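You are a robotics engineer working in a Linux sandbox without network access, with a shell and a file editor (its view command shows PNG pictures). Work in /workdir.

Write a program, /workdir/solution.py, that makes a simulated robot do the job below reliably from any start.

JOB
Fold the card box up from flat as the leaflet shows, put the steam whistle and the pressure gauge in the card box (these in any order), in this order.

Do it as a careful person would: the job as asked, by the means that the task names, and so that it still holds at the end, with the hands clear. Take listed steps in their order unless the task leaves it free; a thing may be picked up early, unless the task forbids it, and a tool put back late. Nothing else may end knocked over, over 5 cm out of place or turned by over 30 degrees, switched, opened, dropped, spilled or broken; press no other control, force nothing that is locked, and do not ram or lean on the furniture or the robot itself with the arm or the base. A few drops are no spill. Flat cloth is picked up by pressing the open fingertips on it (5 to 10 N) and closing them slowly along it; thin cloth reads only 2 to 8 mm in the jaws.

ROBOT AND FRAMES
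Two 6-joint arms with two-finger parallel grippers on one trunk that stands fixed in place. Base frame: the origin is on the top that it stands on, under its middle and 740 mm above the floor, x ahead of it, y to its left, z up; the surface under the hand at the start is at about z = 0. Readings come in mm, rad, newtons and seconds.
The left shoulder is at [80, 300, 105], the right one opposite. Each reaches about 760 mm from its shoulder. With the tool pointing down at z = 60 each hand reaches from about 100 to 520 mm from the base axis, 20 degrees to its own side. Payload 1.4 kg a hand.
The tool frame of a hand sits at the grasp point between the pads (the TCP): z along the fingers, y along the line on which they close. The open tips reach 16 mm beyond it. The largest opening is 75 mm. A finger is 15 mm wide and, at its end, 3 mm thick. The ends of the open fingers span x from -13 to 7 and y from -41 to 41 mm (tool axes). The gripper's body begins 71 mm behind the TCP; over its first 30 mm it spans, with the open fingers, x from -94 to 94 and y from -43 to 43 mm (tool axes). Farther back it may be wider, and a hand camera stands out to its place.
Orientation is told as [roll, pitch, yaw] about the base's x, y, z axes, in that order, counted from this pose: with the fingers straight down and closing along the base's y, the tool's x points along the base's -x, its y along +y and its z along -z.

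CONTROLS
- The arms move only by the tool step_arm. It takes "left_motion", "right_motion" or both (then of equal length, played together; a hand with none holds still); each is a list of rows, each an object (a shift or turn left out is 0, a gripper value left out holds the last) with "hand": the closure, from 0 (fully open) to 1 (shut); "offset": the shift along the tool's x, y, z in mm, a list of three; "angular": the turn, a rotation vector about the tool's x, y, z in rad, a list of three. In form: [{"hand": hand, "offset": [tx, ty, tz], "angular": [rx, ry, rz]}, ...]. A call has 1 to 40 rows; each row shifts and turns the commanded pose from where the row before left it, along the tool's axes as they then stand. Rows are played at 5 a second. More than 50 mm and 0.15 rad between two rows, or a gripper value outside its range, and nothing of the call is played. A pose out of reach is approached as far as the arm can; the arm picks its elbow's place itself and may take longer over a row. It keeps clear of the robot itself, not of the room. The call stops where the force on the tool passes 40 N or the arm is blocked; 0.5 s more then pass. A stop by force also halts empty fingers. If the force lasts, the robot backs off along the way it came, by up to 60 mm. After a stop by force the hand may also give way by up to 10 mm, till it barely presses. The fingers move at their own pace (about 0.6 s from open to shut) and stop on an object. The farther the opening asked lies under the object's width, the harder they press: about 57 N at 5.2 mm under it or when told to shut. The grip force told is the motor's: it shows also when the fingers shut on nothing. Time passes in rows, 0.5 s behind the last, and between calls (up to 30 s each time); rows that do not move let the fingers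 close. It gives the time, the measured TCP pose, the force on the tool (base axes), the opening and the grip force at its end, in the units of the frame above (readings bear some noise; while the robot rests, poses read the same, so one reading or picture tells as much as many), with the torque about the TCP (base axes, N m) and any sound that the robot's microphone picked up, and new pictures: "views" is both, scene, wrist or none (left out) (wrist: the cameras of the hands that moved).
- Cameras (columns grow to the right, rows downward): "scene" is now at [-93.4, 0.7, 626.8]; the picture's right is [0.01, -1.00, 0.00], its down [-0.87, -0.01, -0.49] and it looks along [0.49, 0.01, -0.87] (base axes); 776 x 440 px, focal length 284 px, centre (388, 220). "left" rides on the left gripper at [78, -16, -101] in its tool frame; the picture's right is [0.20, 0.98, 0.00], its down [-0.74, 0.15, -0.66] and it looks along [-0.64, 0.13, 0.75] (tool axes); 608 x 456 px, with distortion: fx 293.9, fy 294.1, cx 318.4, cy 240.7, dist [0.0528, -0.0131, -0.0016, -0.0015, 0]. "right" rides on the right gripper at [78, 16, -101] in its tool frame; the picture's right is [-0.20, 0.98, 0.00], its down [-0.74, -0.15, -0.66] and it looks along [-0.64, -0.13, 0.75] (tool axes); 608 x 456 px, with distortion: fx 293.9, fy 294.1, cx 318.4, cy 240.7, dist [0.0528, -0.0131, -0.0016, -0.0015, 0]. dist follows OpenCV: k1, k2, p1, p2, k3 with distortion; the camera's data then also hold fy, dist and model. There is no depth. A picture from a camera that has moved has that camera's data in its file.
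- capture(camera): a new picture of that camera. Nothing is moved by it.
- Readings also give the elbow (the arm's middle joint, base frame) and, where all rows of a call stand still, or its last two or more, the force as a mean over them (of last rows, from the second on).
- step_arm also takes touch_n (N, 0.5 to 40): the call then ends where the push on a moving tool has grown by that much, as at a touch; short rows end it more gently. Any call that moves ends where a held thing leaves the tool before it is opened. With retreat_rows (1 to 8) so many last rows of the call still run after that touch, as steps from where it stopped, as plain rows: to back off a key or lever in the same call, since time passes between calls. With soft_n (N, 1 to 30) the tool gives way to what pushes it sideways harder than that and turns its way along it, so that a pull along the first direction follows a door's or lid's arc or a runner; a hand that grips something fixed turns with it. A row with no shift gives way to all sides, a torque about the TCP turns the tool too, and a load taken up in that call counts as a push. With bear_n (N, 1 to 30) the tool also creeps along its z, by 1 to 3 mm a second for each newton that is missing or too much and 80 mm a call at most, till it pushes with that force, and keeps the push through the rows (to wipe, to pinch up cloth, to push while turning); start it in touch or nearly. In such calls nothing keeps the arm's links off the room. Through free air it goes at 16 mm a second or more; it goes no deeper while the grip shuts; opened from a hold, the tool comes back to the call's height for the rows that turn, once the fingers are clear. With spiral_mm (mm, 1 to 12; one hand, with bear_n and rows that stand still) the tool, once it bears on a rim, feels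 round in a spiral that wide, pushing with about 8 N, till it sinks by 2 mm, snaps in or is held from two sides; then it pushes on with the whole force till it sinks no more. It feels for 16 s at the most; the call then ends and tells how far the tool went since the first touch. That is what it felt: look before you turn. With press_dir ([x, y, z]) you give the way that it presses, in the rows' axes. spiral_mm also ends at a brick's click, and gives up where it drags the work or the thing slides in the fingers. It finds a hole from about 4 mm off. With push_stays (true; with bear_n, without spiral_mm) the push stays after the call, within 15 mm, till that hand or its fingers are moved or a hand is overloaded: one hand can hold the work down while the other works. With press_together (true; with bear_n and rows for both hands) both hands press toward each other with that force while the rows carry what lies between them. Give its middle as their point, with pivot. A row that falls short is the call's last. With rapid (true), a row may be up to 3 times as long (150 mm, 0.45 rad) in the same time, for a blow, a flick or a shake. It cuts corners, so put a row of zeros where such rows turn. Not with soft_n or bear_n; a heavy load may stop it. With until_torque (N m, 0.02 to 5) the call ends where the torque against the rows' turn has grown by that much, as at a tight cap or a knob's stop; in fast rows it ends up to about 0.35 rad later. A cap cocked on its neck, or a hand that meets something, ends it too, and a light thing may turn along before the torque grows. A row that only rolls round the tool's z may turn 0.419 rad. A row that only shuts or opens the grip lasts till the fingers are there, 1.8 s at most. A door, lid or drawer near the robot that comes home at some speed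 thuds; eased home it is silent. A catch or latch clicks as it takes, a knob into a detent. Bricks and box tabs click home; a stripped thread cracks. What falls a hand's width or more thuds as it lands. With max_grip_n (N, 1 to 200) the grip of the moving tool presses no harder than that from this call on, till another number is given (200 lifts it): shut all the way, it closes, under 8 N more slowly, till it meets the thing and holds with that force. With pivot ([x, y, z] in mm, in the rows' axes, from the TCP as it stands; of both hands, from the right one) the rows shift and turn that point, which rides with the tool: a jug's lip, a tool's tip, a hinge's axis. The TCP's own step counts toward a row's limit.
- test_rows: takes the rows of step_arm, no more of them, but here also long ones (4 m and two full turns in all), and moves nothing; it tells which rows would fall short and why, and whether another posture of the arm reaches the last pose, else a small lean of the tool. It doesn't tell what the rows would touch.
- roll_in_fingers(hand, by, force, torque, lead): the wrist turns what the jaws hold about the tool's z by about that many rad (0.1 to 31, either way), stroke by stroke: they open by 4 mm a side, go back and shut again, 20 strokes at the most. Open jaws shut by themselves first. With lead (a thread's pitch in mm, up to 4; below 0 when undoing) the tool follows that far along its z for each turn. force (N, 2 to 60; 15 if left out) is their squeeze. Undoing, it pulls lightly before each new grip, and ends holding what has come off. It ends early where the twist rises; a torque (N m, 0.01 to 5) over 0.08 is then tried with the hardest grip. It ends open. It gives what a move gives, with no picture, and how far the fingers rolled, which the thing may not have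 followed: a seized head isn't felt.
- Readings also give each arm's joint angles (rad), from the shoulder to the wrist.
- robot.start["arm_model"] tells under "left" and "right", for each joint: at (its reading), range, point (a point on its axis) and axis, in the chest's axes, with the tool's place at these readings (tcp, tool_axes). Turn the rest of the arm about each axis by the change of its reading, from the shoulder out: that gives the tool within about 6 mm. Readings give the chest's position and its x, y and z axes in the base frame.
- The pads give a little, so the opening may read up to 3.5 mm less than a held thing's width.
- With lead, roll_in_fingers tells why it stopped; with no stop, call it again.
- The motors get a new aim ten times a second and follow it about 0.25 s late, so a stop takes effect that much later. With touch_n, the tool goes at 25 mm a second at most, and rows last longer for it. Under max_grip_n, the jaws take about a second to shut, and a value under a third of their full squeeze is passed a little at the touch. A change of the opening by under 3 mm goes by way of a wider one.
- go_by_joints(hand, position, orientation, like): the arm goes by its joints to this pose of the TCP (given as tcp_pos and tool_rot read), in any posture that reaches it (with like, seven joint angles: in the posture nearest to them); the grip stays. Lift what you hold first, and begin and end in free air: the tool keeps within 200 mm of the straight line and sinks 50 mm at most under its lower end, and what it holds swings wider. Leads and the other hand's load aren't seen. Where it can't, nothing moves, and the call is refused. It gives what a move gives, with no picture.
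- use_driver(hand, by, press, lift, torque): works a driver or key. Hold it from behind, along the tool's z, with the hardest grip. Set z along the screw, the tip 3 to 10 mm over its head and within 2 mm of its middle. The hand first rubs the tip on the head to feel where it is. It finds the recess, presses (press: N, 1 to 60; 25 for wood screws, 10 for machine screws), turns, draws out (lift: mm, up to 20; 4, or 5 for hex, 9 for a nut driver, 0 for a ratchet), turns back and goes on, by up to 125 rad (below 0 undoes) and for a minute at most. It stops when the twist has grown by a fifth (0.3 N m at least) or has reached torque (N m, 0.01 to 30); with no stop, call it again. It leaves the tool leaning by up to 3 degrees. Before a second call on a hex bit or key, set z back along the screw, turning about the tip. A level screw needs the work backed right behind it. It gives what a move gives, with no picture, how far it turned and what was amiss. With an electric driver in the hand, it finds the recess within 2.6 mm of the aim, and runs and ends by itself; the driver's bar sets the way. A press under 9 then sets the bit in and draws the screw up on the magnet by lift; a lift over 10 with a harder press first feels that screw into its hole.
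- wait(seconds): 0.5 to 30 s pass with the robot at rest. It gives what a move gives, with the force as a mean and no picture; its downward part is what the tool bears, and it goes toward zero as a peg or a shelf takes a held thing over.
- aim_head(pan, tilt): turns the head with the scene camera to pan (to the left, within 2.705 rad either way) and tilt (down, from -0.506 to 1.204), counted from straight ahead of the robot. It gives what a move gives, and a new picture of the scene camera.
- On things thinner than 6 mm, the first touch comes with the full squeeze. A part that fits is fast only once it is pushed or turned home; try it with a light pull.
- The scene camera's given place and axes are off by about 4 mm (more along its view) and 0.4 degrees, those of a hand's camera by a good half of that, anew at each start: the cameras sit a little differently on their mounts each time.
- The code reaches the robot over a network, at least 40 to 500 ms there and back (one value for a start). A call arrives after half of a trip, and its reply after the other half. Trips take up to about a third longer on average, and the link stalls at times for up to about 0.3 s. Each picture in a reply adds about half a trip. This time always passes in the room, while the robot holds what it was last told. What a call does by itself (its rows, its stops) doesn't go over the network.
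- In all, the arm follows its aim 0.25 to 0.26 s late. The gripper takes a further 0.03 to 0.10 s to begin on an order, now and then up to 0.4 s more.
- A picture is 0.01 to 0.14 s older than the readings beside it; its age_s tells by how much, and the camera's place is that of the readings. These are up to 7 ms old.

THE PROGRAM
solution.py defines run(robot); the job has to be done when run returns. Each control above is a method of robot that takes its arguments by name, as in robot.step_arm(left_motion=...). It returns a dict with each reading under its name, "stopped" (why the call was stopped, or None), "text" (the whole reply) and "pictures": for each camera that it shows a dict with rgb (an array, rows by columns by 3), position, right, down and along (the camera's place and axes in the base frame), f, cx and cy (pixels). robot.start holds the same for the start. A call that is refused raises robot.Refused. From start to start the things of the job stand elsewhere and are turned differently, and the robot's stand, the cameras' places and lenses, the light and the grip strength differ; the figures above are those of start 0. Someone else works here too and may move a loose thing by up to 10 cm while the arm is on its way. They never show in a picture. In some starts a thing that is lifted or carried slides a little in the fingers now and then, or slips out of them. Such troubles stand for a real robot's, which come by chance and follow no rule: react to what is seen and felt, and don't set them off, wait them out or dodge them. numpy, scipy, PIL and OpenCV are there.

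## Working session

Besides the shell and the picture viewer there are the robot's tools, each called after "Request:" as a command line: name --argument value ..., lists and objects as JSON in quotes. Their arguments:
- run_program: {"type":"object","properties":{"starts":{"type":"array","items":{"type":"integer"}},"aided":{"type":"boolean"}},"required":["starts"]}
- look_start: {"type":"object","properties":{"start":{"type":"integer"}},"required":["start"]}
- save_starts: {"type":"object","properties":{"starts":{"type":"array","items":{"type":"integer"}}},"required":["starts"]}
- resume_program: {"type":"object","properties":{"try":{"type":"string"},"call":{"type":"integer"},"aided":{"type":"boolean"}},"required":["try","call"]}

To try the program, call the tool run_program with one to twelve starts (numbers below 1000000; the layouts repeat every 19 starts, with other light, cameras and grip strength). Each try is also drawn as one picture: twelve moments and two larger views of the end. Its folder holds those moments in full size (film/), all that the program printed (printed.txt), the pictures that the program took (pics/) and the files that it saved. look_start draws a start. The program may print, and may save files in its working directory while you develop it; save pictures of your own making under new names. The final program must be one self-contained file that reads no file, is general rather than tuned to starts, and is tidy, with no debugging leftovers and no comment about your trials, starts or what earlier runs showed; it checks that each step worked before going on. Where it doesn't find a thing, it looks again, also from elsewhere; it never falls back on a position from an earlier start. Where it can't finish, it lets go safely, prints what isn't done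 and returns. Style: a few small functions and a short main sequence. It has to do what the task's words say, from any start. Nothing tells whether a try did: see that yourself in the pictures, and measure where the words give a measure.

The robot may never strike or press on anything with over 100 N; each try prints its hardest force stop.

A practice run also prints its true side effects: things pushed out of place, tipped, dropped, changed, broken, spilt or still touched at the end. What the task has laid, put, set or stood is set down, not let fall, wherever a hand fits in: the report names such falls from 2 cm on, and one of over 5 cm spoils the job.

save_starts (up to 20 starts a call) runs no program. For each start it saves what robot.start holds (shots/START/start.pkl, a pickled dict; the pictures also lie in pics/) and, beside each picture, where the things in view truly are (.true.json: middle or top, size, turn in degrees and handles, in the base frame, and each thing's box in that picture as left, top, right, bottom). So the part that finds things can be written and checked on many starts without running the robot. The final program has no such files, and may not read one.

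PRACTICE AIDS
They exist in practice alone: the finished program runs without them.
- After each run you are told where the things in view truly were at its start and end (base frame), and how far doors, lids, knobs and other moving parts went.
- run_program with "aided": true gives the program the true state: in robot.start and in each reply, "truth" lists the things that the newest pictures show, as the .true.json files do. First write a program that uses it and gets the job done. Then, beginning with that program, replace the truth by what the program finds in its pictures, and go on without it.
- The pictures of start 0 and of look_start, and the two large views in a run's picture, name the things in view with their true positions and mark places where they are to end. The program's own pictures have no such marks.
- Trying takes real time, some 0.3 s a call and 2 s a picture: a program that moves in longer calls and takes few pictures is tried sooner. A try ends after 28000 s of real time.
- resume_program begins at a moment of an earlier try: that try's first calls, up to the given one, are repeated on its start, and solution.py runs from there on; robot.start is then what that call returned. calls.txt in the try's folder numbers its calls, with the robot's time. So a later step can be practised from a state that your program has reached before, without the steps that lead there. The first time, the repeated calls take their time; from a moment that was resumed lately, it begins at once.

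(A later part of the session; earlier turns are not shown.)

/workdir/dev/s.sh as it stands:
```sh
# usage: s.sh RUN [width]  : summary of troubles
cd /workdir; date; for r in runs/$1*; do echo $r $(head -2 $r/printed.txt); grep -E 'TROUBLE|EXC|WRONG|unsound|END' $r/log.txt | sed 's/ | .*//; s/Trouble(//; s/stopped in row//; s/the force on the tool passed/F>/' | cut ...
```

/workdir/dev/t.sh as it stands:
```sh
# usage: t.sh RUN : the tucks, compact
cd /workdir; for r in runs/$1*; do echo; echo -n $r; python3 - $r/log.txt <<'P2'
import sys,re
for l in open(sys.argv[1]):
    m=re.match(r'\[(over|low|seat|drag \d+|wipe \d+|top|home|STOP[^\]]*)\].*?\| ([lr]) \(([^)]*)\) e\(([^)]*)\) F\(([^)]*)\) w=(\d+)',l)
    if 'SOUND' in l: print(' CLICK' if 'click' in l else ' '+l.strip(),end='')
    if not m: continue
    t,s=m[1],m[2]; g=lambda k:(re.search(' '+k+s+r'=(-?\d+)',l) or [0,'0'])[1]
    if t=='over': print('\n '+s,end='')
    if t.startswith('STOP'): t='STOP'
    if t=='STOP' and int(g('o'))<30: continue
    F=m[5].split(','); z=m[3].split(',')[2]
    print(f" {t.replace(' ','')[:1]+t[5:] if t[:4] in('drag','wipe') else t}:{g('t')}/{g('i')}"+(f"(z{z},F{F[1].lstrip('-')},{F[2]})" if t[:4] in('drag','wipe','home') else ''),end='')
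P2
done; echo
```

Request:
run_program --starts '[38,40,41,43,44,46,47,48,50,51]' --aided true

```text
start 38: the program ran to its end; ended at 741 s after 407 calls; force stops 0; side effects: none; picture: runs/046_start38/film.png
truly, at the start (base frame, mm): card box middle [286.0, -50.0, 2.0], turned -73.0 degrees; steam whistle middle [429.0, 269.0, 14.0], turned 179.0 degrees; card box inside top [290.0, -49.0, 3.0], turned -73.0 degrees; pressure gauge middle [302.0, -314.0, 12.0], turned -52.0 degrees; card box right inner wall middle [335.0, -214.0, 2.0], turned to 0.0 degrees (shut 90.0, open 0.0); card box right wall top middle [327.0, -189.0, 2.0], turned to 0.0 degrees (shut 90.0, open 0.0); card box right outer wall middle [319.0, -162.0, 2.0], turned to 0.0 degrees (shut 90.0, open 0.0); card box right back ear middle [400.0, -138.0, 2.0], turned to 0.0 degrees (shut 90.0, open 0.0); card box right front ear middle [238.0, -186.0, 2.0], turned to 0.0 degrees (shut 90.0, open 0.0); card box left back ear middle [333.0, 86.0, 2.0], turned to 0.0 degrees (shut 90.0, open 0.0); card box left inner wall middle [237.0, 115.0, 2.0], turned to 0.0 degrees (shut 90.0, open 0.0); card box left wall top middle [244.0, 89.0, 2.0], turned to 0.0 degrees (shut 90.0, open 0.0); card box back wall middle [368.0, -25.0, 2.0], turned to 0.0 degrees (shut 90.0, open 0.0); card box left outer wall middle [252.0, 63.0, 2.0], turned to 0.0 degrees (shut 90.0, open 0.0); card box front wall middle [204.0, -74.0, 2.0], turned to 0.0 degrees (shut 90.0, open 0.0); box leaflet middle [605.0, 37.0, 133.0], turned -88.0 degrees
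truly, at the end (base frame, mm): card box middle [262.0, -3.0, 1.0], turned -90.0 degrees; steam whistle middle [236.0, -4.0, 17.0], turned -1.0 degrees; card box inside top [266.0, -3.0, 3.0], turned -90.0 degrees; pressure gauge middle [284.0, -9.0, 14.0], turned -24.0 degrees; card box left wall top middle [262.0, 87.0, 49.0], turned to 93.2 degrees (shut 90.0, open 0.0); card box left outer wall middle [262.0, 90.0, 26.0], turned to 89.4 degrees (shut 90.0, open 0.0); card box right wall top middle [261.0, -93.0, 49.0], turned to 93.3 degrees (shut 90.0, open 0.0); card box left inner wall middle [262.0, 83.0, 26.0], turned to 85.9 degrees (shut 90.0, open 0.0); card box right outer wall middle [261.0, -97.0, 26.0], turned to 89.4 degrees (shut 90.0, open 0.0); card box right inner wall middle [261.0, -90.0, 25.0], turned to 85.8 degrees (shut 90.0, open 0.0); card box right front ear middle [226.0, -93.0, 25.0], turned to 89.5 degrees (shut 90.0, open 0.0); card box back wall middle [323.0, -3.0, 26.0], turned to 90.7 degrees (shut 90.0, open 0.0); card box front wall middle [200.0, -3.0, 26.0], turned to 89.2 degrees (shut 90.0, open 0.0); box leaflet middle [605.0, 37.0, 133.0], turned -88.0 degrees
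truly, parts that move: card box right inner wall turns from 90 (shut) to 0 (open) degrees: 0 at the start, 0 to 110.1 on the way, 85.8 at the end; card box right wall top turns from 90 (shut) to 0 (open) degrees: 0 at the start, -0.2 to 99.2 on the way, 93.3 at the end; card box right outer wall turns from 90 (shut) to 0 (open) degrees: 0 at the start, -0.2 to 90.6 on the way, 89.4 at the end; card box right back ear turns from 90 (shut) to 0 (open) degrees: 0 at the start, -78.9 to 162.6 on the way, 89.5 at the end; card box right front ear turns from 90 (shut) to 0 (open) degrees: 0 at the start, -78.2 to 154.3 on the way, 89.5 at the end; card box left back ear turns from 90 (shut) to 0 (open) degrees: 0 at the start, -78.9 to 165 on the way, 89.5 at the end; card box left inner wall turns from 90 (shut) to 0 (open) degrees: 0 at the start, -0.4 to 111.1 on the way, 85.9 at the end; card box left wall top turns from 90 (shut) to 0 (open) degrees: 0 at the start, 0 to 98.8 on the way, 93.2 at the end

start 40: the program ran to its end; ended at 862 s after 466 calls; force stops 2, the hardest at 44 N; side effects: none; picture: runs/046_start40/film.png
truly, at the start (base frame, mm): card box middle [336.0, -112.0, 2.0], turned 111.0 degrees; steam whistle middle [310.0, 263.0, 14.0], turned 117.0 degrees; card box inside top [333.0, -114.0, 3.0], turned 111.0 degrees; pressure gauge middle [421.0, -334.0, 12.0], turned -8.0 degrees; card box left inner wall middle [398.0, -272.0, 2.0], turned to 0.0 degrees (shut 90.0, open 0.0); card box left wall top middle [389.0, -247.0, 2.0], turned to 0.0 degrees (shut 90.0, open 0.0); card box left outer wall middle [379.0, -222.0, 2.0], turned to 0.0 degrees (shut 90.0, open 0.0); card box left back ear middle [300.0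, -252.0, 2.0], turned to 0.0 degrees (shut 90.0, open 0.0); card box left front ear middle [457.0, -191.0, 2.0], turned to 0.0 degrees (shut 90.0, open 0.0); card box back wall middle [256.0, -143.0, 2.0], turned to 0.0 degrees (shut 90.0, open 0.0); card box front wall middle [416.0, -81.0, 2.0], turned to 0.0 degrees (shut 90.0, open 0.0); card box right front ear middle [373.0, 27.0, 2.0], turned to 0.0 degrees (shut 90.0, open 0.0); card box right inner wall middle [274.0, 48.0, 2.0], turned to 0.0 degrees (shut 90.0, open 0.0); box leaflet middle [608.0, -60.0, 133.0], turned -85.0 degrees; card box right wall top middle [284.0, 23.0, 2.0], turned to 0.0 degrees (shut 90.0, open 0.0); card box right outer wall middle [294.0, -3.0, 2.0], turned to 0.0 degrees (shut 90.0, open 0.0)
truly, at the end (base frame, mm): card box middle [275.0, 6.0, 1.0], turned 88.0 degrees; steam whistle middle [251.0, 10.0, 17.0], turned -3.0 degrees; card box inside top [271.0, 7.0, 3.0], turned 88.0 degrees; pressure gauge middle [295.0, -12.0, 14.0], turned -160.0 degrees; card box right wall top middle [278.0, 97.0, 49.0], turned to 93.3 degrees (shut 90.0, open 0.0); card box right outer wall middle [278.0, 100.0, 26.0], turned to 89.4 degrees (shut 90.0, open 0.0); card box left wall top middle [272.0, -84.0, 49.0], turned to 90.4 degrees (shut 90.0, open 0.0); card box left outer wall middle [271.0, -87.0, 26.0], turned to 89.4 degrees (shut 90.0, open 0.0); card box right inner wall middle [278.0, 93.0, 25.0], turned to 85.8 degrees (shut 90.0, open 0.0); card box left inner wall middle [272.0, -80.0, 26.0], turned to 88.8 degrees (shut 90.0, open 0.0); card box left back ear middle [237.0, -82.0, 25.0], turned to 89.5 degrees (shut 90.0, open 0.0); card box front wall middle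 [336.0, 4.0, 26.0], turned to 90.5 degrees (shut 90.0, open 0.0); card box back wall middle [213.0, 9.0, 26.0], turned to 89.3 degrees (shut 90.0, open 0.0); box leaflet middle [608.0, -60.0, 133.0], turned -85.0 degrees
truly, parts that move: card box left inner wall turns from 90 (shut) to 0 (open) degrees: 0 at the start, 0 to 110.4 on the way, 88.8 at the end; card box left wall top turns from 90 (shut) to 0 (open) degrees: 0 at the start, -1.9 to 98.8 on the way, 90.4 at the end; card box left outer wall turns from 90 (shut) to 0 (open) degrees: 0 at the start, -0.2 to 90.6 on the way, 89.4 at the end; card box left back ear turns from 90 (shut) to 0 (open) degrees: 0 at the start, -77.9 to 157.1 on the way, 89.5 at the end; card box left front ear turns from 90 (shut) to 0 (open) degrees: 0 at the start, -77.5 to 166.3 on the way, 89.5 at the end; card box back wall turns from 90 (shut) to 0 (open) degrees: 0 at the start, 0 to 160.8 on the way, 89.3 at the end; card box front wall turns from 90 (shut) to 0 (open) degrees: 0 at the start, 0 to 160.7 on the way, 90.5 at the end; card box right front ear turns from 90 (shut) to 0 (open) degrees: 0 at the start, -77.5 to 168.8 on the way, 89.5 at the end

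start 41: the program ran to its end; ended at 863 s after 502 calls; force stops 0; side effects: none; picture: runs/046_start41/film.png
truly, at the start (base frame, mm): card box middle [313.0, 13.0, 2.0], turned 117.0 degrees; steam whistle middle [263.0, 331.0, 14.0], turned -137.0 degrees; card box inside top [310.0, 11.0, 3.0], turned 117.0 degrees; pressure gauge middle [306.0, -239.0, 12.0], turned 147.0 degrees; card box right front ear middle [336.0, 155.0, 2.0], turned to 0.0 degrees (shut 90.0, open 0.0); card box left inner wall middle [391.0, -140.0, 2.0], turned to 0.0 degrees (shut 90.0, open 0.0); card box left wall top middle [379.0, -116.0, 2.0], turned to 0.0 degrees (shut 90.0, open 0.0); card box left back ear middle [291.0, -129.0, 2.0], turned to 0.0 degrees (shut 90.0, open 0.0); card box right inner wall middle [236.0, 166.0, 2.0], turned to 0.0 degrees (shut 90.0, open 0.0); card box left outer wall middle [366.0, -92.0, 2.0], turned to 0.0 degrees (shut 90.0, open 0.0); card box right wall top middle [248.0, 142.0, 2.0], turned to 0.0 degrees (shut 90.0, open 0.0); card box right outer wall middle [260.0, 118.0, 2.0], turned to 0.0 degrees (shut 90.0, open 0.0); card box front wall middle [390.0, 52.0, 2.0], turned to 0.0 degrees (shut 90.0, open 0.0); card box left front ear middle [441.0, -53.0, 2.0], turned to 0.0 degrees (shut 90.0, open 0.0); box leaflet middle [590.0, 96.0, 133.0], turned -87.0 degrees; card box right back ear middle [185.0, 79.0, 2.0], turned to 0.0 degrees (shut 90.0, open 0.0)
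truly, at the end (base frame, mm): card box middle [260.0, -9.0, 1.0], turned 91.0 degrees; steam whistle middle [234.0, -15.0, 17.0], turned -179.0 degrees; card box inside top [256.0, -9.0, 3.0], turned 91.0 degrees; pressure gauge middle [289.0, 2.0, 14.0], turned 161.0 degrees; card box left wall top middle [261.0, -99.0, 49.0], turned to 92.5 degrees (shut 90.0, open 0.0); card box left outer wall middle [262.0, -102.0, 26.0], turned to 89.4 degrees (shut 90.0, open 0.0); card box right wall top middle [258.0, 81.0, 49.0], turned to 93.4 degrees (shut 90.0, open 0.0); card box left inner wall middle [261.0, -95.0, 26.0], turned to 86.6 degrees (shut 90.0, open 0.0); card box right outer wall middle [257.0, 85.0, 26.0], turned to 89.4 degrees (shut 90.0, open 0.0); card box left back ear middle [227.0, -100.0, 24.0], turned to 89.5 degrees (shut 90.0, open 0.0); card box right inner wall middle [258.0, 78.0, 25.0], turned to 85.8 degrees (shut 90.0, open 0.0); card box front wall middle [321.0, -7.0, 26.0], turned to 90.6 degrees (shut 90.0, open 0.0); card box back wall middle [198.0, -10.0, 26.0], turned to 89.5 degrees (shut 90.0, open 0.0); box leaflet middle [590.0, 96.0, 133.0], turned -87.0 degrees
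truly, parts that move: card box right front ear turns from 90 (shut) to 0 (open) degrees: 0 at the start, -78.8 to 161.5 on the way, 89.5 at the end; card box left inner wall turns from 90 (shut) to 0 (open) degrees: 0 at the start, -0.1 to 111 on the way, 86.6 at the end; card box left wall top turns from 90 (shut) to 0 (open) degrees: 0 at the start, -0.2 to 98.7 on the way, 92.5 at the end; card box left back ear turns from 90 (shut) to 0 (open) degrees: 0 at the start, -78.9 to 157.4 on the way, 89.5 at the end; card box right inner wall turns from 90 (shut) to 0 (open) degrees: 0 at the start, -0.3 to 110.1 on the way, 85.8 at the end; card box left outer wall turns from 90 (shut) to 0 (open) degrees: 0 at the start, -0.2 to 90.6 on the way, 89.4 at the end; card box right wall top turns from 90 (shut) to 0 (open) degrees: 0 at the start, -0.2 to 99.1 on the way, 93.4 at the end; card box right outer wall turns from 90 (shut) to 0 (open) degrees: 0 at the start, -0.2 to 91.4 on the way, 89.4 at the end

start 43: the program ran to its end; ended at 760 s after 416 calls; force stops 0; side effects: none; picture: runs/046_start43/film.png
truly, at the start (base frame, mm): card box middle [319.0, 90.0, 2.0], turned -61.0 degrees; steam whistle middle [224.0, 328.0, 14.0], turned 126.0 degrees; card box inside top [322.0, 92.0, 3.0], turned -61.0 degrees; pressure gauge middle [380.0, -356.0, 12.0], turned -128.0 degrees; card box left back ear middle [336.0, 233.0, 2.0], turned to 0.0 degrees (shut 90.0, open 0.0); card box back wall middle [394.0, 132.0, 2.0], turned to 0.0 degrees (shut 90.0, open 0.0); card box left wall top middle [249.0, 217.0, 2.0], turned to 0.0 degrees (shut 90.0, open 0.0); card box left outer wall middle [262.0, 193.0, 2.0], turned to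 0.0 degrees (shut 90.0, open 0.0); card box left inner wall middle [236.0, 241.0, 2.0], turned to 0.0 degrees (shut 90.0, open 0.0); card box right inner wall middle [401.0, -60.0, 2.0], turned to 0.0 degrees (shut 90.0, open 0.0); card box left front ear middle [188.0, 152.0, 2.0], turned to 0.0 degrees (shut 90.0, open 0.0); card box right wall top middle [389.0, -37.0, 2.0], turned to 0.0 degrees (shut 90.0, open 0.0); card box right front ear middle [301.0, -53.0, 2.0], turned to 0.0 degrees (shut 90.0, open 0.0); card box right back ear middle [449.0, 29.0, 2.0], turned to 0.0 degrees (shut 90.0, open 0.0); card box right outer wall middle [375.0, -13.0, 2.0], turned to 0.0 degrees (shut 90.0, open 0.0); card box front wall middle [244.0, 49.0, 2.0], turned to 0.0 degrees (shut 90.0, open 0.0)
truly, at the end (base frame, mm): card box middle [253.0, 4.0, 1.0], turned -86.0 degrees; steam whistle middle [228.0, 7.0, 17.0], turned 3.0 degrees; card box inside top [257.0, 4.0, 3.0], turned -86.0 degrees; pressure gauge middle [380.0, -356.0, 12.0], turned -128.0 degrees; card box left wall top middle [247.0, 94.0, 49.0], turned to 93.3 degrees (shut 90.0, open 0.0); card box right wall top middle [258.0, -86.0, 49.0], turned to 93.5 degrees (shut 90.0, open 0.0); card box left outer wall middle [246.0, 97.0, 26.0], turned to 89.4 degrees (shut 90.0, open 0.0); card box right outer wall middle [259.0, -90.0, 26.0], turned to 89.4 degrees (shut 90.0, open 0.0); card box left inner wall middle [247.0, 90.0, 25.0], turned to 85.9 degrees (shut 90.0, open 0.0); card box right inner wall middle [258.0, -82.0, 25.0], turned to 85.6 degrees (shut 90.0, open 0.0); card box back wall middle [314.0, 8.0, 26.0], turned to 90.0 degrees (shut 90.0, open 0.0); card box front wall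 middle [191.0, 0.0, 26.0], turned to 89.2 degrees (shut 90.0, open 0.0); box leaflet middle [582.0, 9.0, 133.0], turned -79.0 degrees
truly, parts that move: card box left back ear turns from 90 (shut) to 0 (open) degrees: 0 at the start, -78.3 to 161.5 on the way, 89.5 at the end; card box back wall turns from 90 (shut) to 0 (open) degrees: 0 at the start, 0 to 160.9 on the way, 90 at the end; card box left wall top turns from 90 (shut) to 0 (open) degrees: 0 at the start, 0 to 98.6 on the way, 93.3 at the end; card box left outer wall turns from 90 (shut) to 0 (open) degrees: 0 at the start, -0.2 to 91.6 on the way, 89.4 at the end; card box left inner wall turns from 90 (shut) to 0 (open) degrees: 0 at the start, 0 to 110.6 on the way, 85.9 at the end; card box right inner wall turns from 90 (shut) to 0 (open) degrees: 0 at the start, 0 to 111.5 on the way, 85.6 at the end; card box left front ear turns from 90 (shut) to 0 (open) degrees: 0 at the start, -78 to 159.6 on the way, 89.5 at the end; card box right wall top turns from 90 (shut) to 0 (open) degrees: 0 at the start, -0.2 to 99.3 on the way, 93.5 at the end
Stopped: the pressure gauge would not go to its place. Not done: putting the whistle and the gauge in

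start 44: the program ran to its end; ended at 230 s after 88 calls; force stops 0; side effects: none; picture: runs/046_start44/film.png
truly, at the start (base frame, mm): card box middle [282.0, 194.0, 2.0], turned 120.0 degrees; steam whistle middle [164.0, 412.0, 14.0], turned 78.0 degrees; card box inside top [279.0, 192.0, 3.0], turned 120.0 degrees; pressure gauge middle [277.0, -83.0, 12.0], turned -44.0 degrees; brass bonnet middle [205.0, 905.0, 39.0], turned 90.0 degrees; card box right inner wall middle [196.0, 342.0, 2.0], turned to 0.0 degrees (shut 90.0, open 0.0); card box right front ear middle [297.0, 337.0, 2.0], turned to 0.0 degrees (shut 90.0, open 0.0); card box right wall top middle [210.0, 319.0, 2.0], turned to 0.0 degrees (shut 90.0, open 0.0); card box right outer wall middle [223.0, 295.0, 2.0], turned to 0.0 degrees (shut 90.0, open 0.0); card box left inner wall middle [368.0, 45.0, 2.0], turned to 0.0 degrees (shut 90.0, open 0.0); card box left wall top middle [355.0, 68.0, 2.0], turned to 0.0 degrees (shut 90.0, open 0.0); card box left back ear middle [268.0, 50.0, 2.0], turned to 0.0 degrees (shut 90.0, open 0.0); card box right back ear middle [151.0, 253.0, 2.0], turned to 0.0 degrees (shut 90.0, open 0.0); card box left outer wall middle [341.0, 92.0, 2.0], turned to 0.0 degrees (shut 90.0, open 0.0); card box front wall middle [356.0, 237.0, 2.0], turned to 0.0 degrees (shut 90.0, open 0.0); box leaflet middle [594.0, 107.0, 133.0], turned -88.0 degrees
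truly, at the end (base frame, mm): card box middle [282.0, 194.0, 2.0], turned 120.0 degrees; steam whistle middle [164.0, 412.0, 14.0], turned 78.0 degrees; card box inside top [279.0, 192.0, 3.0], turned 120.0 degrees; pressure gauge middle [277.0, -83.0, 12.0], turned -44.0 degrees; card box right front ear middle [297.0, 337.0, 2.0], turned to 0.0 degrees (shut 90.0, open 0.0); card box right outer wall middle [223.0, 295.0, 2.0], turned to 0.0 degrees (shut 90.0, open 0.0); card box front wall middle [356.0, 237.0, 2.0], turned to 0.0 degrees (shut 90.0, open 0.0); card box right wall top middle [210.0, 319.0, 2.0], turned to 0.0 degrees (shut 90.0, open 0.0); card box right inner wall middle [196.0, 342.0, 2.0], turned to 0.0 degrees (shut 90.0, open 0.0); card box right back ear middle [151.0, 253.0, 2.0], turned to 0.0 degrees (shut 90.0, open 0.0); card box back wall middle [208.0, 151.0, 2.0], turned to 0.0 degrees (shut 90.0, open 0.0); card box left front ear middle [414.0, 135.0, 2.0], turned to 0.0 degrees (shut 90.0, open 0.0); card box left outer wall middle [341.0, 92.0, 2.0], turned to 0.0 degrees (shut 90.0, open 0.0); card box left wall top middle [355.0, 68.0, 2.0], turned to 0.0 degrees (shut 90.0, open 0.0); card box left back ear middle [268.0, 50.0, 2.0], turned to 0.0 degrees (shut 90.0, open 0.0); card box left inner wall middle [368.0, 45.0, 2.0], turned to 0.0 degrees (shut 90.0, open 0.0)
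truly, parts that move: card box right inner wall turns from 90 (shut) to 0 (open) degrees: 0 at the start, 0 to 0 on the way, 0 at the end; card box right front ear turns from 90 (shut) to 0 (open) degrees: 0 at the start, 0 to 0 on the way, 0 at the end; card box right wall top turns from 90 (shut) to 0 (open) degrees: 0 at the start, 0 to 0 on the way, 0 at the end; card box right outer wall turns from 90 (shut) to 0 (open) degrees: 0 at the start, 0 to 0 on the way, 0 at the end; card box left inner wall turns from 90 (shut) to 0 (open) degrees: 0 at the start, 0 to 0 on the way, 0 at the end; card box left wall top turns from 90 (shut) to 0 (open) degrees: 0 at the start, 0 to 0 on the way, 0 at the end; card box left back ear turns from 90 (shut) to 0 (open) degrees: 0 at the start, 0 to 0 on the way, 0 at the end; card box right back ear turns from 90 (shut) to 0 (open) degrees: 0 at the start, 0 to 0 on the way, 0 at the end
Stopped: the steam whistle would not go to its place. Not done: making room, folding the box, putting the whistle and the gauge in

start 46: the program ran to its end; ended at 777 s after 454 calls; force stops 0; side effects: none; picture: runs/046_start46/film.png
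truly, at the start (base frame, mm): card box middle [213.0, -106.0, 2.0], turned -117.0 degrees; steam whistle middle [232.0, 162.0, 14.0], turned 166.0 degrees; card box inside top [216.0, -108.0, 3.0], turned -117.0 degrees; pressure gauge middle [388.0, -283.0, 12.0], turned 112.0 degrees; card box right back ear middle [236.0, -248.0, 2.0], turned to 0.0 degrees (shut 90.0, open 0.0); card box back wall middle [289.0, -144.0, 2.0], turned to 0.0 degrees (shut 90.0, open 0.0); card box right outer wall middle [160.0, -211.0, 2.0], turned to 0.0 degrees (shut 90.0, open 0.0); card box right wall top middle [148.0, -235.0, 2.0], turned to 0.0 degrees (shut 90.0, open 0.0); card box left back ear middle [340.0, -39.0, 2.0], turned to 0.0 degrees (shut 90.0, open 0.0); card box right inner wall middle [136.0, -259.0, 2.0], turned to 0.0 degrees (shut 90.0, open 0.0); card box left inner wall middle [290.0, 48.0, 2.0], turned to 0.0 degrees (shut 90.0, open 0.0); card box left wall top middle [278.0, 24.0, 2.0], turned to 0.0 degrees (shut 90.0, open 0.0); box leaflet middle [578.0, 8.0, 133.0], turned -90.0 degrees; card box left outer wall middle [265.0, -1.0, 2.0], turned to 0.0 degrees (shut 90.0, open 0.0); card box left front ear middle [190.0, 36.0, 2.0], turned to 0.0 degrees (shut 90.0, open 0.0); card box right front ear middle [85.0, -172.0, 2.0], turned to 0.0 degrees (shut 90.0, open 0.0)
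truly, at the end (base frame, mm): card box middle [269.0, 2.0, 1.0], turned -90.0 degrees; steam whistle middle [295.0, 5.0, 17.0], turned 180.0 degrees; card box inside top [273.0, 2.0, 3.0], turned -90.0 degrees; pressure gauge middle [245.0, 9.0, 14.0], turned 158.0 degrees; card box left wall top middle [269.0, 92.0, 49.0], turned to 93.3 degrees (shut 90.0, open 0.0); card box right wall top middle [268.0, -88.0, 49.0], turned to 93.4 degrees (shut 90.0, open 0.0); card box left outer wall middle [269.0, 96.0, 26.0], turned to 89.4 degrees (shut 90.0, open 0.0); card box left back ear middle [303.0, 92.0, 24.0], turned to 89.5 degrees (shut 90.0, open 0.0); card box right outer wall middle [268.0, -91.0, 26.0], turned to 89.4 degrees (shut 90.0, open 0.0); card box right back ear middle [303.0, -88.0, 24.0], turned to 89.5 degrees (shut 90.0, open 0.0); card box left inner wall middle [269.0, 89.0, 25.0], turned to 85.8 degrees (shut 90.0, open 0.0); card box right inner wall middle [268.0, -84.0, 25.0], turned to 85.8 degrees (shut 90.0, open 0.0); card box back wall middle [330.0, 2.0, 26.0], turned to 90.0 degrees (shut 90.0, open 0.0); card box front wall middle [207.0, 2.0, 26.0], turned to 89.5 degrees (shut 90.0, open 0.0); box leaflet middle [578.0, 8.0, 133.0], turned -90.0 degrees
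truly, parts that move: card box right back ear turns from 90 (shut) to 0 (open) degrees: 0 at the start, -78.2 to 164.9 on the way, 89.5 at the end; card box back wall turns from 90 (shut) to 0 (open) degrees: 0 at the start, 0 to 160.9 on the way, 90 at the end; card box right outer wall turns from 90 (shut) to 0 (open) degrees: 0 at the start, -0.2 to 90.6 on the way, 89.4 at the end; card box right wall top turns from 90 (shut) to 0 (open) degrees: 0 at the start, -0.2 to 99 on the way, 93.4 at the end; card box left back ear turns from 90 (shut) to 0 (open) degrees: 0 at the start, -78.2 to 163.7 on the way, 89.5 at the end; card box right inner wall turns from 90 (shut) to 0 (open) degrees: 0 at the start, 0 to 110.8 on the way, 85.8 at the end; card box left inner wall turns from 90 (shut) to 0 (open) degrees: 0 at the start, 0 to 111.1 on the way, 85.8 at the end; card box left wall top turns from 90 (shut) to 0 (open) degrees: 0 at the start, -0.6 to 99.2 on the way, 93.3 at the end

start 47: the program ran to its end; ended at 762 s after 405 calls; force stops 0; side effects: none; picture: runs/046_start47/film.png
truly, at the start (base frame, mm): card box middle [280.0, -25.0, 2.0], turned -89.0 degrees; steam whistle middle [399.0, 304.0, 14.0], turned 128.0 degrees; card box inside top [284.0, -25.0, 3.0], turned -89.0 degrees; pressure gauge middle [306.0, -299.0, 12.0], turned 131.0 degrees; card box right inner wall middle [284.0, -196.0, 2.0], turned to 0.0 degrees (shut 90.0, open 0.0); card box right back ear middle [367.0, -140.0, 2.0], turned to 0.0 degrees (shut 90.0, open 0.0); card box right wall top middle [283.0, -170.0, 2.0], turned to 0.0 degrees (shut 90.0, open 0.0); card box right outer wall middle [283.0, -142.0, 2.0], turned to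 0.0 degrees (shut 90.0, open 0.0); card box left inner wall middle [276.0, 147.0, 2.0], turned to 0.0 degrees (shut 90.0, open 0.0); card box left back ear middle [362.0, 94.0, 2.0], turned to 0.0 degrees (shut 90.0, open 0.0); card box left wall top middle [277.0, 120.0, 2.0], turned to 0.0 degrees (shut 90.0, open 0.0); box leaflet middle [498.0, -62.0, 133.0], turned -90.0 degrees; card box left outer wall middle [277.0, 93.0, 2.0], turned to 0.0 degrees (shut 90.0, open 0.0); card box right front ear middle [198.0, -143.0, 2.0], turned to 0.0 degrees (shut 90.0, open 0.0); card box back wall middle [366.0, -23.0, 2.0], turned to -0.0 degrees (shut 90.0, open 0.0); card box left front ear middle [193.0, 90.0, 2.0], turned to 0.0 degrees (shut 90.0, open 0.0)
truly, at the end (base frame, mm): card box middle [255.0, -1.0, 1.0], turned -92.0 degrees; steam whistle middle [281.0, 1.0, 17.0], turned -3.0 degrees; card box inside top [259.0, -1.0, 3.0], turned -92.0 degrees; pressure gauge middle [235.0, -11.0, 14.0], turned 19.0 degrees; card box right wall top middle [252.0, -91.0, 49.0], turned to 93.5 degrees (shut 90.0, open 0.0); card box left wall top middle [259.0, 89.0, 49.0], turned to 93.4 degrees (shut 90.0, open 0.0); card box right back ear middle [286.0, -92.0, 24.0], turned to 89.5 degrees (shut 90.0, open 0.0); card box right outer wall middle [252.0, -94.0, 26.0], turned to 89.4 degrees (shut 90.0, open 0.0); card box left outer wall middle [259.0, 93.0, 26.0], turned to 89.4 degrees (shut 90.0, open 0.0); card box right inner wall middle [252.0, -87.0, 25.0], turned to 85.6 degrees (shut 90.0, open 0.0); card box left inner wall middle [259.0, 85.0, 25.0], turned to 85.7 degrees (shut 90.0, open 0.0); box leaflet middle [498.0, -62.0, 133.0], turned -90.0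 degrees; card box back wall middle [317.0, -3.0, 26.0], turned to 89.9 degrees (shut 90.0, open 0.0); card box front wall middle [194.0, 2.0, 26.0], turned to 89.1 degrees (shut 90.0, open 0.0)
truly, parts that move: card box right inner wall turns from 90 (shut) to 0 (open) degrees: 0 at the start, 0 to 108.6 on the way, 85.6 at the end; card box right back ear turns from 90 (shut) to 0 (open) degrees: 0 at the start, -76.2 to 158.8 on the way, 89.5 at the end; card box right wall top turns from 90 (shut) to 0 (open) degrees: 0 at the start, -0.4 to 98.6 on the way, 93.5 at the end; card box right outer wall turns from 90 (shut) to 0 (open) degrees: 0 at the start, -0.2 to 90.6 on the way, 89.4 at the end; card box left inner wall turns from 90 (shut) to 0 (open) degrees: 0 at the start, -0.3 to 110.5 on the way, 85.7 at the end; card box left back ear turns from 90 (shut) to 0 (open) degrees: 0 at the start, -76.2 to 162.2 on the way, 89.5 at the end; card box left wall top turns from 90 (shut) to 0 (open) degrees: 0 at the start, -0.2 to 98.6 on the way, 93.4 at the end; card box left outer wall turns from 90 (shut) to 0 (open) degrees: 0 at the start, -0.2 to 91.1 on the way, 89.4 at the end

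start 48: the program ran to its end; ended at 68 s after 28 calls; force stops 0; side effects: none; picture: runs/046_start48/film.png
truly, at the start (base frame, mm): card box middle [266.0, -48.0, 2.0], turned 77.0 degrees; steam whistle middle [401.0, 269.0, 14.0], turned 136.0 degrees; card box inside top [262.0, -47.0, 3.0], turned 77.0 degrees; pressure gauge middle [406.0, -393.0, 12.0], turned 114.0 degrees; card box left front ear middle [322.0, -181.0, 2.0], turned to 0.0 degrees (shut 90.0, open 0.0); card box left inner wall middle [227.0, -216.0, 2.0], turned to 0.0 degrees (shut 90.0, open 0.0); card box right inner wall middle [305.0, 119.0, 2.0], turned to 0.0 degrees (shut 90.0, open 0.0); card box left wall top middle [234.0, -189.0, 2.0], turned to 0.0 degrees (shut 90.0, open 0.0); card box left outer wall middle [240.0, -163.0, 2.0], turned to 0.0 degrees (shut 90.0, open 0.0); card box right wall top middle [299.0, 93.0, 2.0], turned to 0.0 degrees (shut 90.0, open 0.0); card box front wall middle [350.0, -68.0, 2.0], turned to 0.0 degrees (shut 90.0, open 0.0); card box right front ear middle [375.0, 47.0, 2.0], turned to 0.0 degrees (shut 90.0, open 0.0); card box right outer wall middle [293.0, 66.0, 2.0], turned to 0.0 degrees (shut 90.0, open 0.0); card box right back ear middle [210.0, 84.0, 2.0], turned to 0.0 degrees (shut 90.0, open 0.0); card box left back ear middle [158.0, -143.0, 2.0], turned to 0.0 degrees (shut 90.0, open 0.0); box leaflet middle [588.0, 1.0, 133.0], turned -91.0 degrees
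truly, at the end (base frame, mm): card box middle [266.0, -48.0, 2.0], turned 77.0 degrees; steam whistle middle [401.0, 269.0, 14.0], turned 136.0 degrees; card box inside top [262.0, -47.0, 3.0], turned 77.0 degrees; pressure gauge middle [406.0, -393.0, 12.0], turned 114.0 degrees; card box left inner wall middle [227.0, -216.0, 2.0], turned to 0.0 degrees (shut 90.0, open 0.0); card box left front ear middle [322.0, -181.0, 2.0], turned to 0.0 degrees (shut 90.0, open 0.0); card box left wall top middle [234.0, -189.0, 2.0], turned to 0.0 degrees (shut 90.0, open 0.0); card box left outer wall middle [240.0, -163.0, 2.0], turned to 0.0 degrees (shut 90.0, open 0.0); card box right inner wall middle [305.0, 119.0, 2.0], turned to 0.0 degrees (shut 90.0, open 0.0); card box right wall top middle [299.0, 93.0, 2.0], turned to 0.0 degrees (shut 90.0, open 0.0); card box left back ear middle [158.0, -143.0, 2.0], turned to 0.0 degrees (shut 90.0, open 0.0); card box right back ear middle [210.0, 84.0, 2.0], turned to 0.0 degrees (shut 90.0, open 0.0); card box right outer wall middle [293.0, 66.0, 2.0], turned to 0.0 degrees (shut 90.0, open 0.0); card box front wall middle [350.0, -68.0, 2.0], turned to 0.0 degrees (shut 90.0, open 0.0); card box right front ear middle [375.0, 47.0, 2.0], turned to 0.0 degrees (shut 90.0, open 0.0); card box back wall middle [183.0, -29.0, 2.0], turned to 0.0 degrees (shut 90.0, open 0.0)
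truly, parts that move: card box left front ear turns from 90 (shut) to 0 (open) degrees: 0 at the start, 0 to 0 on the way, 0 at the end; card box left inner wall turns from 90 (shut) to 0 (open) degrees: 0 at the start, 0 to 0 on the way, 0 at the end; card box right inner wall turns from 90 (shut) to 0 (open) degrees: 0 at the start, 0 to 0 on the way, 0 at the end; card box left wall top turns from 90 (shut) to 0 (open) degrees: 0 at the start, 0 to 0 on the way, 0 at the end; card box left outer wall turns from 90 (shut) to 0 (open) degrees: 0 at the start, 0 to 0 on the way, 0 at the end; card box right wall top turns from 90 (shut) to 0 (open) degrees: 0 at the start, 0 to 0 on the way, 0 at the end; card box front wall turns from 90 (shut) to 0 (open) degrees: 0 at the start, 0 to 0 on the way, 0 at the end; card box right front ear turns from 90 (shut) to 0 (open) degrees: 0 at the start, 0 to 0 on the way, 0 at the end
Stopped: the pressure gauge is not to be seen. Not done: finding the things, making room, folding the box, putting the whistle and the gauge in

start 50: the program ran to its end; ended at 1055 s after 501 calls; force stops 2, the hardest at 40 N; side effects: none; picture: runs/046_start50/film.png
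truly, at the start (base frame, mm): card box middle [315.0, -48.0, 2.0], turned -81.0 degrees; steam whistle middle [347.0, 215.0, 14.0], turned -134.0 degrees; card box inside top [319.0, -48.0, 3.0], turned -81.0 degrees; pressure gauge middle [471.0, -187.0, 12.0], turned -78.0 degrees; card box right inner wall middle [342.0, -218.0, 2.0], turned to 0.0 degrees (shut 90.0, open 0.0); card box right wall top middle [338.0, -191.0, 2.0], turned to 0.0 degrees (shut 90.0, open 0.0); card box right outer wall middle [333.0, -164.0, 2.0], turned to 0.0 degrees (shut 90.0, open 0.0); card box right back ear middle [416.0, -150.0, 2.0], turned to 0.0 degrees (shut 90.0, open 0.0); card box right front ear middle [250.0, -177.0, 2.0], turned to 0.0 degrees (shut 90.0, open 0.0); card box left inner wall middle [288.0, 121.0, 2.0], turned to 0.0 degrees (shut 90.0, open 0.0); card box left back ear middle [380.0, 80.0, 2.0], turned to 0.0 degrees (shut 90.0, open 0.0); box leaflet middle [554.0, 96.0, 133.0], turned -97.0 degrees; card box left wall top middle [292.0, 95.0, 2.0], turned to 0.0 degrees (shut 90.0, open 0.0); card box left outer wall middle [296.0, 68.0, 2.0], turned to 0.0 degrees (shut 90.0, open 0.0); card box back wall middle [399.0, -35.0, 2.0], turned to 0.0 degrees (shut 90.0, open 0.0); card box front wall middle [230.0, -62.0, 2.0], turned to 0.0 degrees (shut 90.0, open 0.0)
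truly, at the end (base frame, mm): card box middle [264.0, 18.0, 1.0], turned -89.0 degrees; steam whistle middle [238.0, 18.0, 17.0], turned -179.0 degrees; card box inside top [268.0, 18.0, 3.0], turned -89.0 degrees; pressure gauge middle [284.0, 11.0, 14.0], turned -20.0 degrees; card box left wall top middle [262.0, 108.0, 49.0], turned to 92.4 degrees (shut 90.0, open 0.0); card box left outer wall middle [262.0, 111.0, 26.0], turned to 89.4 degrees (shut 90.0, open 0.0); card box left inner wall middle [262.0, 104.0, 26.0], turned to 86.7 degrees (shut 90.0, open 0.0); card box right wall top middle [265.0, -73.0, 49.0], turned to 92.4 degrees (shut 90.0, open 0.0); card box right outer wall middle [266.0, -76.0, 26.0], turned to 89.4 degrees (shut 90.0, open 0.0); card box right inner wall middle [265.0, -69.0, 26.0], turned to 86.8 degrees (shut 90.0, open 0.0); card box right front ear middle [231.0, -73.0, 25.0], turned to 89.5 degrees (shut 90.0, open 0.0); card box back wall middle [326.0, 19.0, 26.0], turned to 88.3 degrees (shut 90.0, open 0.0); card box front wall middle [202.0, 16.0, 26.0], turned to 89.2 degrees (shut 90.0, open 0.0); box leaflet middle [554.0, 96.0, 133.0], turned -97.0 degrees
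truly, parts that move: card box right inner wall turns from 90 (shut) to 0 (open) degrees: 0 at the start, 0 to 110.8 on the way, 86.8 at the end; card box right wall top turns from 90 (shut) to 0 (open) degrees: 0 at the start, -0.3 to 99.5 on the way, 92.4 at the end; card box right outer wall turns from 90 (shut) to 0 (open) degrees: 0 at the start, -0.2 to 90.6 on the way, 89.4 at the end; card box right back ear turns from 90 (shut) to 0 (open) degrees: 0 at the start, -73.7 to 166.8 on the way, 89.5 at the end; card box right front ear turns from 90 (shut) to 0 (open) degrees: 0 at the start, -63.2 to 153.6 on the way, 89.5 at the end; card box left inner wall turns from 90 (shut) to 0 (open) degrees: 0 at the start, 0 to 111.6 on the way, 86.7 at the end; card box left back ear turns from 90 (shut) to 0 (open) degrees: 0 at the start, -73.7 to 164.2 on the way, 89.5 at the end; card box left wall top turns from 90 (shut) to 0 (open) degrees: 0 at the start, -0.7 to 98.5 on the way, 92.4 at the end

start 51: the program ran to its end; ended at 907 s after 443 calls; force stops 0; side effects: none; picture: runs/046_start51/film.png
truly, at the start (base frame, mm): card box middle [237.0, 11.0, 2.0], turned 97.0 degrees; steam whistle middle [372.0, 417.0, 14.0], turned 135.0 degrees; card box inside top [234.0, 11.0, 3.0], turned 97.0 degrees; pressure gauge middle [183.0, -227.0, 12.0], turned -135.0 degrees; card box right front ear middle [306.0, 138.0, 2.0], turned to 0.0 degrees (shut 90.0, open 0.0); card box left inner wall middle [260.0, -159.0, 2.0], turned to 0.0 degrees (shut 90.0, open 0.0); box leaflet middle [587.0, 146.0, 133.0], turned -80.0 degrees; card box left front ear middle [336.0, -94.0, 2.0], turned to 0.0 degrees (shut 90.0, open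 0.0); card box right inner wall middle [215.0, 181.0, 2.0], turned to 0.0 degrees (shut 90.0, open 0.0); card box left wall top middle [256.0, -133.0, 2.0], turned to 0.0 degrees (shut 90.0, open 0.0); card box right wall top middle [219.0, 155.0, 2.0], turned to 0.0 degrees (shut 90.0, open 0.0); card box left outer wall middle [253.0, -105.0, 2.0], turned to 0.0 degrees (shut 90.0, open 0.0); card box right outer wall middle [222.0, 128.0, 2.0], turned to 0.0 degrees (shut 90.0, open 0.0); card box front wall middle [322.0, 22.0, 2.0], turned to 0.0 degrees (shut 90.0, open 0.0); card box left back ear middle [169.0, -116.0, 2.0], turned to 0.0 degrees (shut 90.0, open 0.0); card box right back ear middle [139.0, 116.0, 2.0], turned to 0.0 degrees (shut 90.0, open 0.0)
truly, at the end (base frame, mm): card box middle [263.0, -2.0, 1.0], turned 89.0 degrees; steam whistle middle [238.0, 4.0, 17.0], turned 0.0 degrees; card box inside top [259.0, -2.0, 3.0], turned 89.0 degrees; pressure gauge middle [290.0, -12.0, 14.0], turned 27.0 degrees; card box left wall top middle [263.0, -93.0, 49.0], turned to 90.3 degrees (shut 90.0, open 0.0); card box left outer wall middle [263.0, -96.0, 26.0], turned to 89.4 degrees (shut 90.0, open 0.0); card box right wall top middle [264.0, 88.0, 49.0], turned to 93.3 degrees (shut 90.0, open 0.0); card box left inner wall middle [263.0, -89.0, 26.0], turned to 88.9 degrees (shut 90.0, open 0.0); card box right outer wall middle [264.0, 91.0, 26.0], turned to 89.4 degrees (shut 90.0, open 0.0); card box left back ear middle [228.0, -92.0, 25.0], turned to 89.5 degrees (shut 90.0, open 0.0); card box right front ear middle [298.0, 87.0, 24.0], turned to 89.5 degrees (shut 90.0, open 0.0); card box right inner wall middle [264.0, 84.0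, 25.0], turned to 85.8 degrees (shut 90.0, open 0.0); card box front wall middle [325.0, -3.0, 26.0], turned to 90.8 degrees (shut 90.0, open 0.0); card box back wall middle [202.0, -2.0, 26.0], turned to 89.3 degrees (shut 90.0, open 0.0); box leaflet middle [587.0, 146.0, 133.0], turned -80.0 degrees
truly, parts that move: card box right front ear turns from 90 (shut) to 0 (open) degrees: 0 at the start, -78.8 to 164.9 on the way, 89.5 at the end; card box left inner wall turns from 90 (shut) to 0 (open) degrees: 0 at the start, -0.1 to 111.1 on the way, 88.9 at the end; card box left front ear turns from 90 (shut) to 0 (open) degrees: 0 at the start, -78.8 to 154.9 on the way, 89.5 at the end; card box right inner wall turns from 90 (shut) to 0 (open) degrees: 0 at the start, -0.3 to 110.1 on the way, 85.8 at the end; card box left wall top turns from 90 (shut) to 0 (open) degrees: 0 at the start, -0.3 to 98.4 on the way, 90.3 at the end; card box right wall top turns from 90 (shut) to 0 (open) degrees: 0 at the start, -0.6 to 95 on the way, 93.3 at the end; card box left outer wall turns from 90 (shut) to 0 (open) degrees: 0 at the start, -0.2 to 90.6 on the way, 89.4 at the end; card box right outer wall turns from 90 (shut) to 0 (open) degrees: 0 at the start, -0.2 to 91.1 on the way, 89.4 at the end
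```

```bash
cd /workdir; sh dev/s.sh 046 110 6; sh dev/t.sh 046; for s in 43 44 48; do echo == $s; grep -E 'find|plan|TROUBLE' runs/046_start$s/log.txt | tail -14 | sed 's/ | .*W=/ W=/' | cut -c1-130; done
```

```text
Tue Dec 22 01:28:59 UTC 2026
runs/046_start38
[TROUBLE Moved() pick_up>come_above] 663s #368
[TROUBLE Moved() pick_up>come_above] 675s #372
[TROUBLE Moved() pick_up>come_above] 731s #403
[free END] 740s #407
runs/046_start40
[TROUBLE ' 13 (left hand): F> i <lambda>>lay_down>go] 316s #190
[TROUBLE 'right hand out of reach, approached as far as the arm can') <lambda>>lift_end>fork] 387s #229
[TROUBLE Moved() pick_up>come_above] 799s #435
[free END] 861s #466
runs/046_start41
[TROUBLE Moved() pick_up>come_above] 789s #466
[TROUBLE Moved() pick_up>come_above] 802s #470
[TROUBLE Moved() pick_up>come_above] 853s #498
[free END] 862s #502
runs/046_start43 Stopped: the pressure gauge would not go to its place. Not done: putting the whistle and the gauge in
  unsound #327 1 [(64, 63, 4665)]
[TROUBLE Moved() pick_up>come_above] 694s #394
[TROUBLE Moved() pick_up>come_above] 704s #397
[TROUBLE Moved() pick_up>come_above] 713s #400
[TROUBLE Moved() pick_up>come_above] 722s #403
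[TROUBLE Moved() pick_up>come_above] 731s #406
runs/046_start44 Stopped: the steam whistle would not go to its place. Not done: making room, folding the box, putting the whistle and the gauge in
[TROUBLE 'the steam whistle is gone') pick_up>come_above] 51s #23
[TROUBLE 'the steam whistle is gone') carry>pick_up>come_above] 53s #24
[TROUBLE 'the steam whistle is gone') pick_up>come_above] 77s #34
[TROUBLE 'the steam whistle is gone') carry>pick_up>come_above] 80s #35
[TROUBLE 'the steam whistle is gone') pick_up>come_above] 110s #45
[TROUBLE 'the steam whistle is gone') carry>pick_up>come_above] 113s #46
runs/046_start46
[TROUBLE Moved('the box has moved') slide>look] 90s #46
  unsound #99 1 [(27, 130, 7)]
[free END] 776s #454
runs/046_start47
[free END] 762s #405
runs/046_start48 Stopped: the pressure gauge is not to be seen. Not done: finding the things, making room, folding the box, putting the whistle and the gauge in
[free END] 67s #28
runs/046_start50
[TROUBLE ' 4 (left hand): the held thing left the tool; t pick_up>move>play] 51s #18
[TROUBLE ' 4 (left hand): the held thing left the tool; t carry>pick_up>move] 57s #21
[TROUBLE ' 10 (right hand): F>  <lambda>>raise_wall>fork] 285s #139
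[TROUBLE ' 2 (right hand): F> i <lambda>>raise_wall>fork] 308s #153
[free END] 1054s #501
runs/046_start51
  unsound #106 1 [(54, 103, 0)]
[free END] 906s #443

runs/046_start38
 l over:99/31 low:99/49 seat:69/111 d10:70/110(z6,F4,27) CLICK w12:81/99(z4,F10,13) top:81/98 home:95/86(z46,F0,29)
 r over:99/32 low:98/49 seat:71/109 CLICK d10:80/101(z5,F2,30) top:78/101 home:95/86(z47,F0,30)
runs/046_start40
 l over:99/31 low:98/50 seat:69/111 d10:70/110(z5,F1,25) CLICK w12:81/100(z2,F12,12) top:81/98 home:95/86(z46,F1,26)
 r over:98/28 low:99/42 seat:70/110 CLICK d10:80/100(z5,F2,26) top:78/101 home:92/89(z45,F3,28)
runs/046_start41
 l over:99/31 low:99/48 seat:70/110 d10:73/107(z7,F2,26) CLICK w12:81/99(z2,F11,11) top:82/97 home:95/86(z44,F0,26)
 r over:99/31 low:98/47 seat:69/111 d10:70/110(z6,F2,26) CLICK w12:81/99(z3,F11,10) top:82/98 home:94/87(z47,F1,28)
runs/046_start43
 l over:99/31 low:98/47 seat:69/111 d10:71/109(z6,F2,26) CLICK w12:82/99(z3,F10,12) top:83/96 home:95/86(z46,F1,28)
 r over:99/32 low:98/49 seat:69/111 CLICK d10:80/101(z4,F3,26) top:79/100 home:95/86(z45,F1,29)
runs/046_start44
runs/046_start46
 l over:98/34 low:99/48 seat:69/111 d10:70/110(z6,F4,28) CLICK w12:81/99(z3,F11,13) top:82/97 home:95/86(z46,F0,29)
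 r over:99/29 low:99/48 seat:69/111 CLICK d10:80/100(z0,F2,21) top:80/99 home:95/86(z42,F1,28)
runs/046_start47
 l over:99/32 low:98/48 seat:70/110 d10:72/108(z4,F2,26) CLICK w12:82/98(z2,F12,11) top:82/96 home:95/86(z45,F1,28)
 r over:98/34 low:99/48 seat:72/109 d10:73/108(z6,F3,28) CLICK w12:82/99(z3,F11,12) top:82/97 home:95/86(z46,F1,27)
runs/046_start48
runs/046_start50
 l over:96/33 low:98/48 seat:68/112 d10:69/111(z8,F4,28) w12:70/107(z3,F9,11) seat:69/111 CLICK w14:82/99(z3,F10,14) top:82/98 home:82/98(z39,F1,1) top:82/97 home:94/87(z46,F1,29)
 r over:100/36 low:100/47 seat:70/110 d10:74/106(z8,F2,30) CLICK w12:81/100(z10,F10,17) top:84/95 home:94/87(z54,F1,25)
runs/046_start51
 l over:81/52 low:93/54 seat:70/110 CLICK d10:79/101(z4,F3,26) top:79/100 home:95/86(z47,F0,28)
 r over:91/39 low:98/48 seat:69/111 CLICK d10:80/100(z-1,F2,23) top:80/99 home:92/89(z46,F0,28)
== 43
[find gauge [0.85] [ 381. -365.] 42] 713s #400 W=228,7,17,3,0 G=380,-356,12,-128,0
[TROUBLE Moved() pick_up>come_above] 713s #400 W=228,7,17,3,0 G=380,-356,12,-128,0
[plan 30 right h-50 p28 g75 [277.8 -20.1   0.5]] 716s #401 W=228,7,17,3,0 G=380,-356,12,-128,0
[find gauge [0.84] [ 381. -365.] 86] 722s #403 W=228,7,17,3,0 G=380,-356,12,-128,0
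[TROUBLE Moved() pick_up>come_above] 722s #403 W=228,7,17,3,0 G=380,-356,12,-128,0
[plan 29 right h-50 p0 g75 [277.8 -20.1   3.6]] 725s #404 W=228,7,17,3,0 G=380,-356,12,-128,0
[find gauge [0.87] [ 382. -365.] 232] 731s #406 W=228,7,17,3,0 G=380,-356,12,-128,0
[TROUBLE Moved() pick_up>come_above] 731s #406 W=228,7,17,3,0 G=380,-356,12,-128,0
[plan 30 right h130 p28 g75 [277.8 -20.1   3.6]] 734s #407 W=228,7,17,3,0 G=380,-356,12,-128,0
[find gauge [0.82] [ 383. -367.] 80] 741s #409 W=228,7,17,3,0 G=380,-356,12,-128,0
[TROUBLE Moved() pick_up>come_above] 741s #409 W=228,7,17,3,0 G=380,-356,12,-128,0
[plan 32 right h-50 p15 g75 [277.8 -20.1   3.6]] 744s #410 W=228,7,17,3,0 G=380,-356,12,-128,0
[find gauge [0.87] [ 381. -365.] 232] 750s #412 W=228,7,17,3,0 G=380,-356,12,-128,0
[TROUBLE Moved() pick_up>come_above] 750s #412 W=228,7,17,3,0 G=380,-356,12,-128,0
== 44
[plan 22 left h-90 p0 g75 [400.  400.    2.4]] 161s #65 W=164,412,14,78,0 G=277,-83,12,-44,0
[find istle [0.53] [215. 134.] 200] 176s #67 W=164,412,14,78,0 G=277,-83,12,-44,0
[TROUBLE Moved() pick_up>come_above] 176s #67 W=164,412,14,78,0 G=277,-83,12,-44,0
[plan 24 left h90 p0 g75 [400. 340.   0.]] 180s #68 W=164,412,14,78,0 G=277,-83,12,-44,0
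[find istle [0.56] [193. 153.] 210] 185s #70 W=164,412,14,78,0 G=277,-83,12,-44,0
[find istle [0.06] [163. 203.] 30] 188s #72 W=164,412,14,78,0 G=277,-83,12,-44,0
[TROUBLE Trouble('the steam whistle is gone') pick_up>come_above] 188s #72 W=164,412,14,78,0 G=277,-83,12,-44,0
[TROUBLE Trouble('the steam whistle is gone') carry>pick_up>come_above] 192s #74 W=164,412,14,78,0 G=277,-83,12,-44,0
[find istle [0.1] [160. 411.] 82] 200s #78 W=164,412,14,78,0 G=277,-83,12,-44,0
[find istle [-0.4] [217.  84.] 32] 200s #78 W=164,412,14,78,0 G=277,-83,12,-44,0
[find istle [0.52, 0.09, 0.15] [252. 214.] 64] 207s #82 W=164,412,14,78,0 G=277,-83,12,-44,0
[plan 20 left h-90 p0 g75 [400.  400.    3.1]] 207s #82 W=164,412,14,78,0 G=277,-83,12,-44,0
[find istle [0.59] [207. 163.] 210] 219s #84 W=164,412,14,78,0 G=277,-83,12,-44,0
[TROUBLE Moved() pick_up>come_above] 219s #84 W=164,412,14,78,0 G=277,-83,12,-44,0
== 48
[find_box 0.95 [ 2.68e+02 -4.60e+01 -2.40e-01]] 7s #8 W=401,269,14,136,0 G=406,-393,12,114,0
[find istle [0.78, 0.87, 0.23, 0.74] [407. 259.] 314] 7s #8 W=401,269,14,136,0 G=406,-393,12,114,0
[find gauge [0.49, 0.38, 0.44, 0.13] [ 400. -398.] 112] 7s #8 W=401,269,14,136,0 G=406,-393,12,114,0
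[find gauge [0.09] [ 431. -404.] 224] 7s #9 W=401,269,14,136,0 G=406,-393,12,114,0
[find gauge [0.38, 0.44, 0.13] [  93. -215.] 312] 26s #13 W=401,269,14,136,0 G=406,-393,12,114,0
[find gauge [0.08, 0.3, 0.44] [ 397. -396.] 112] 34s #17 W=401,269,14,136,0 G=406,-393,12,114,0
[find gauge [0.05, 0.43, 0.07] [ 409. -413.] 202] 43s #21 W=401,269,14,136,0 G=406,-393,12,114,0
[find gauge [0.04, 0.29, 0.05] [ 403. -425.] 210] 53s #25 W=401,269,14,136,0 G=406,-393,12,114,0
```

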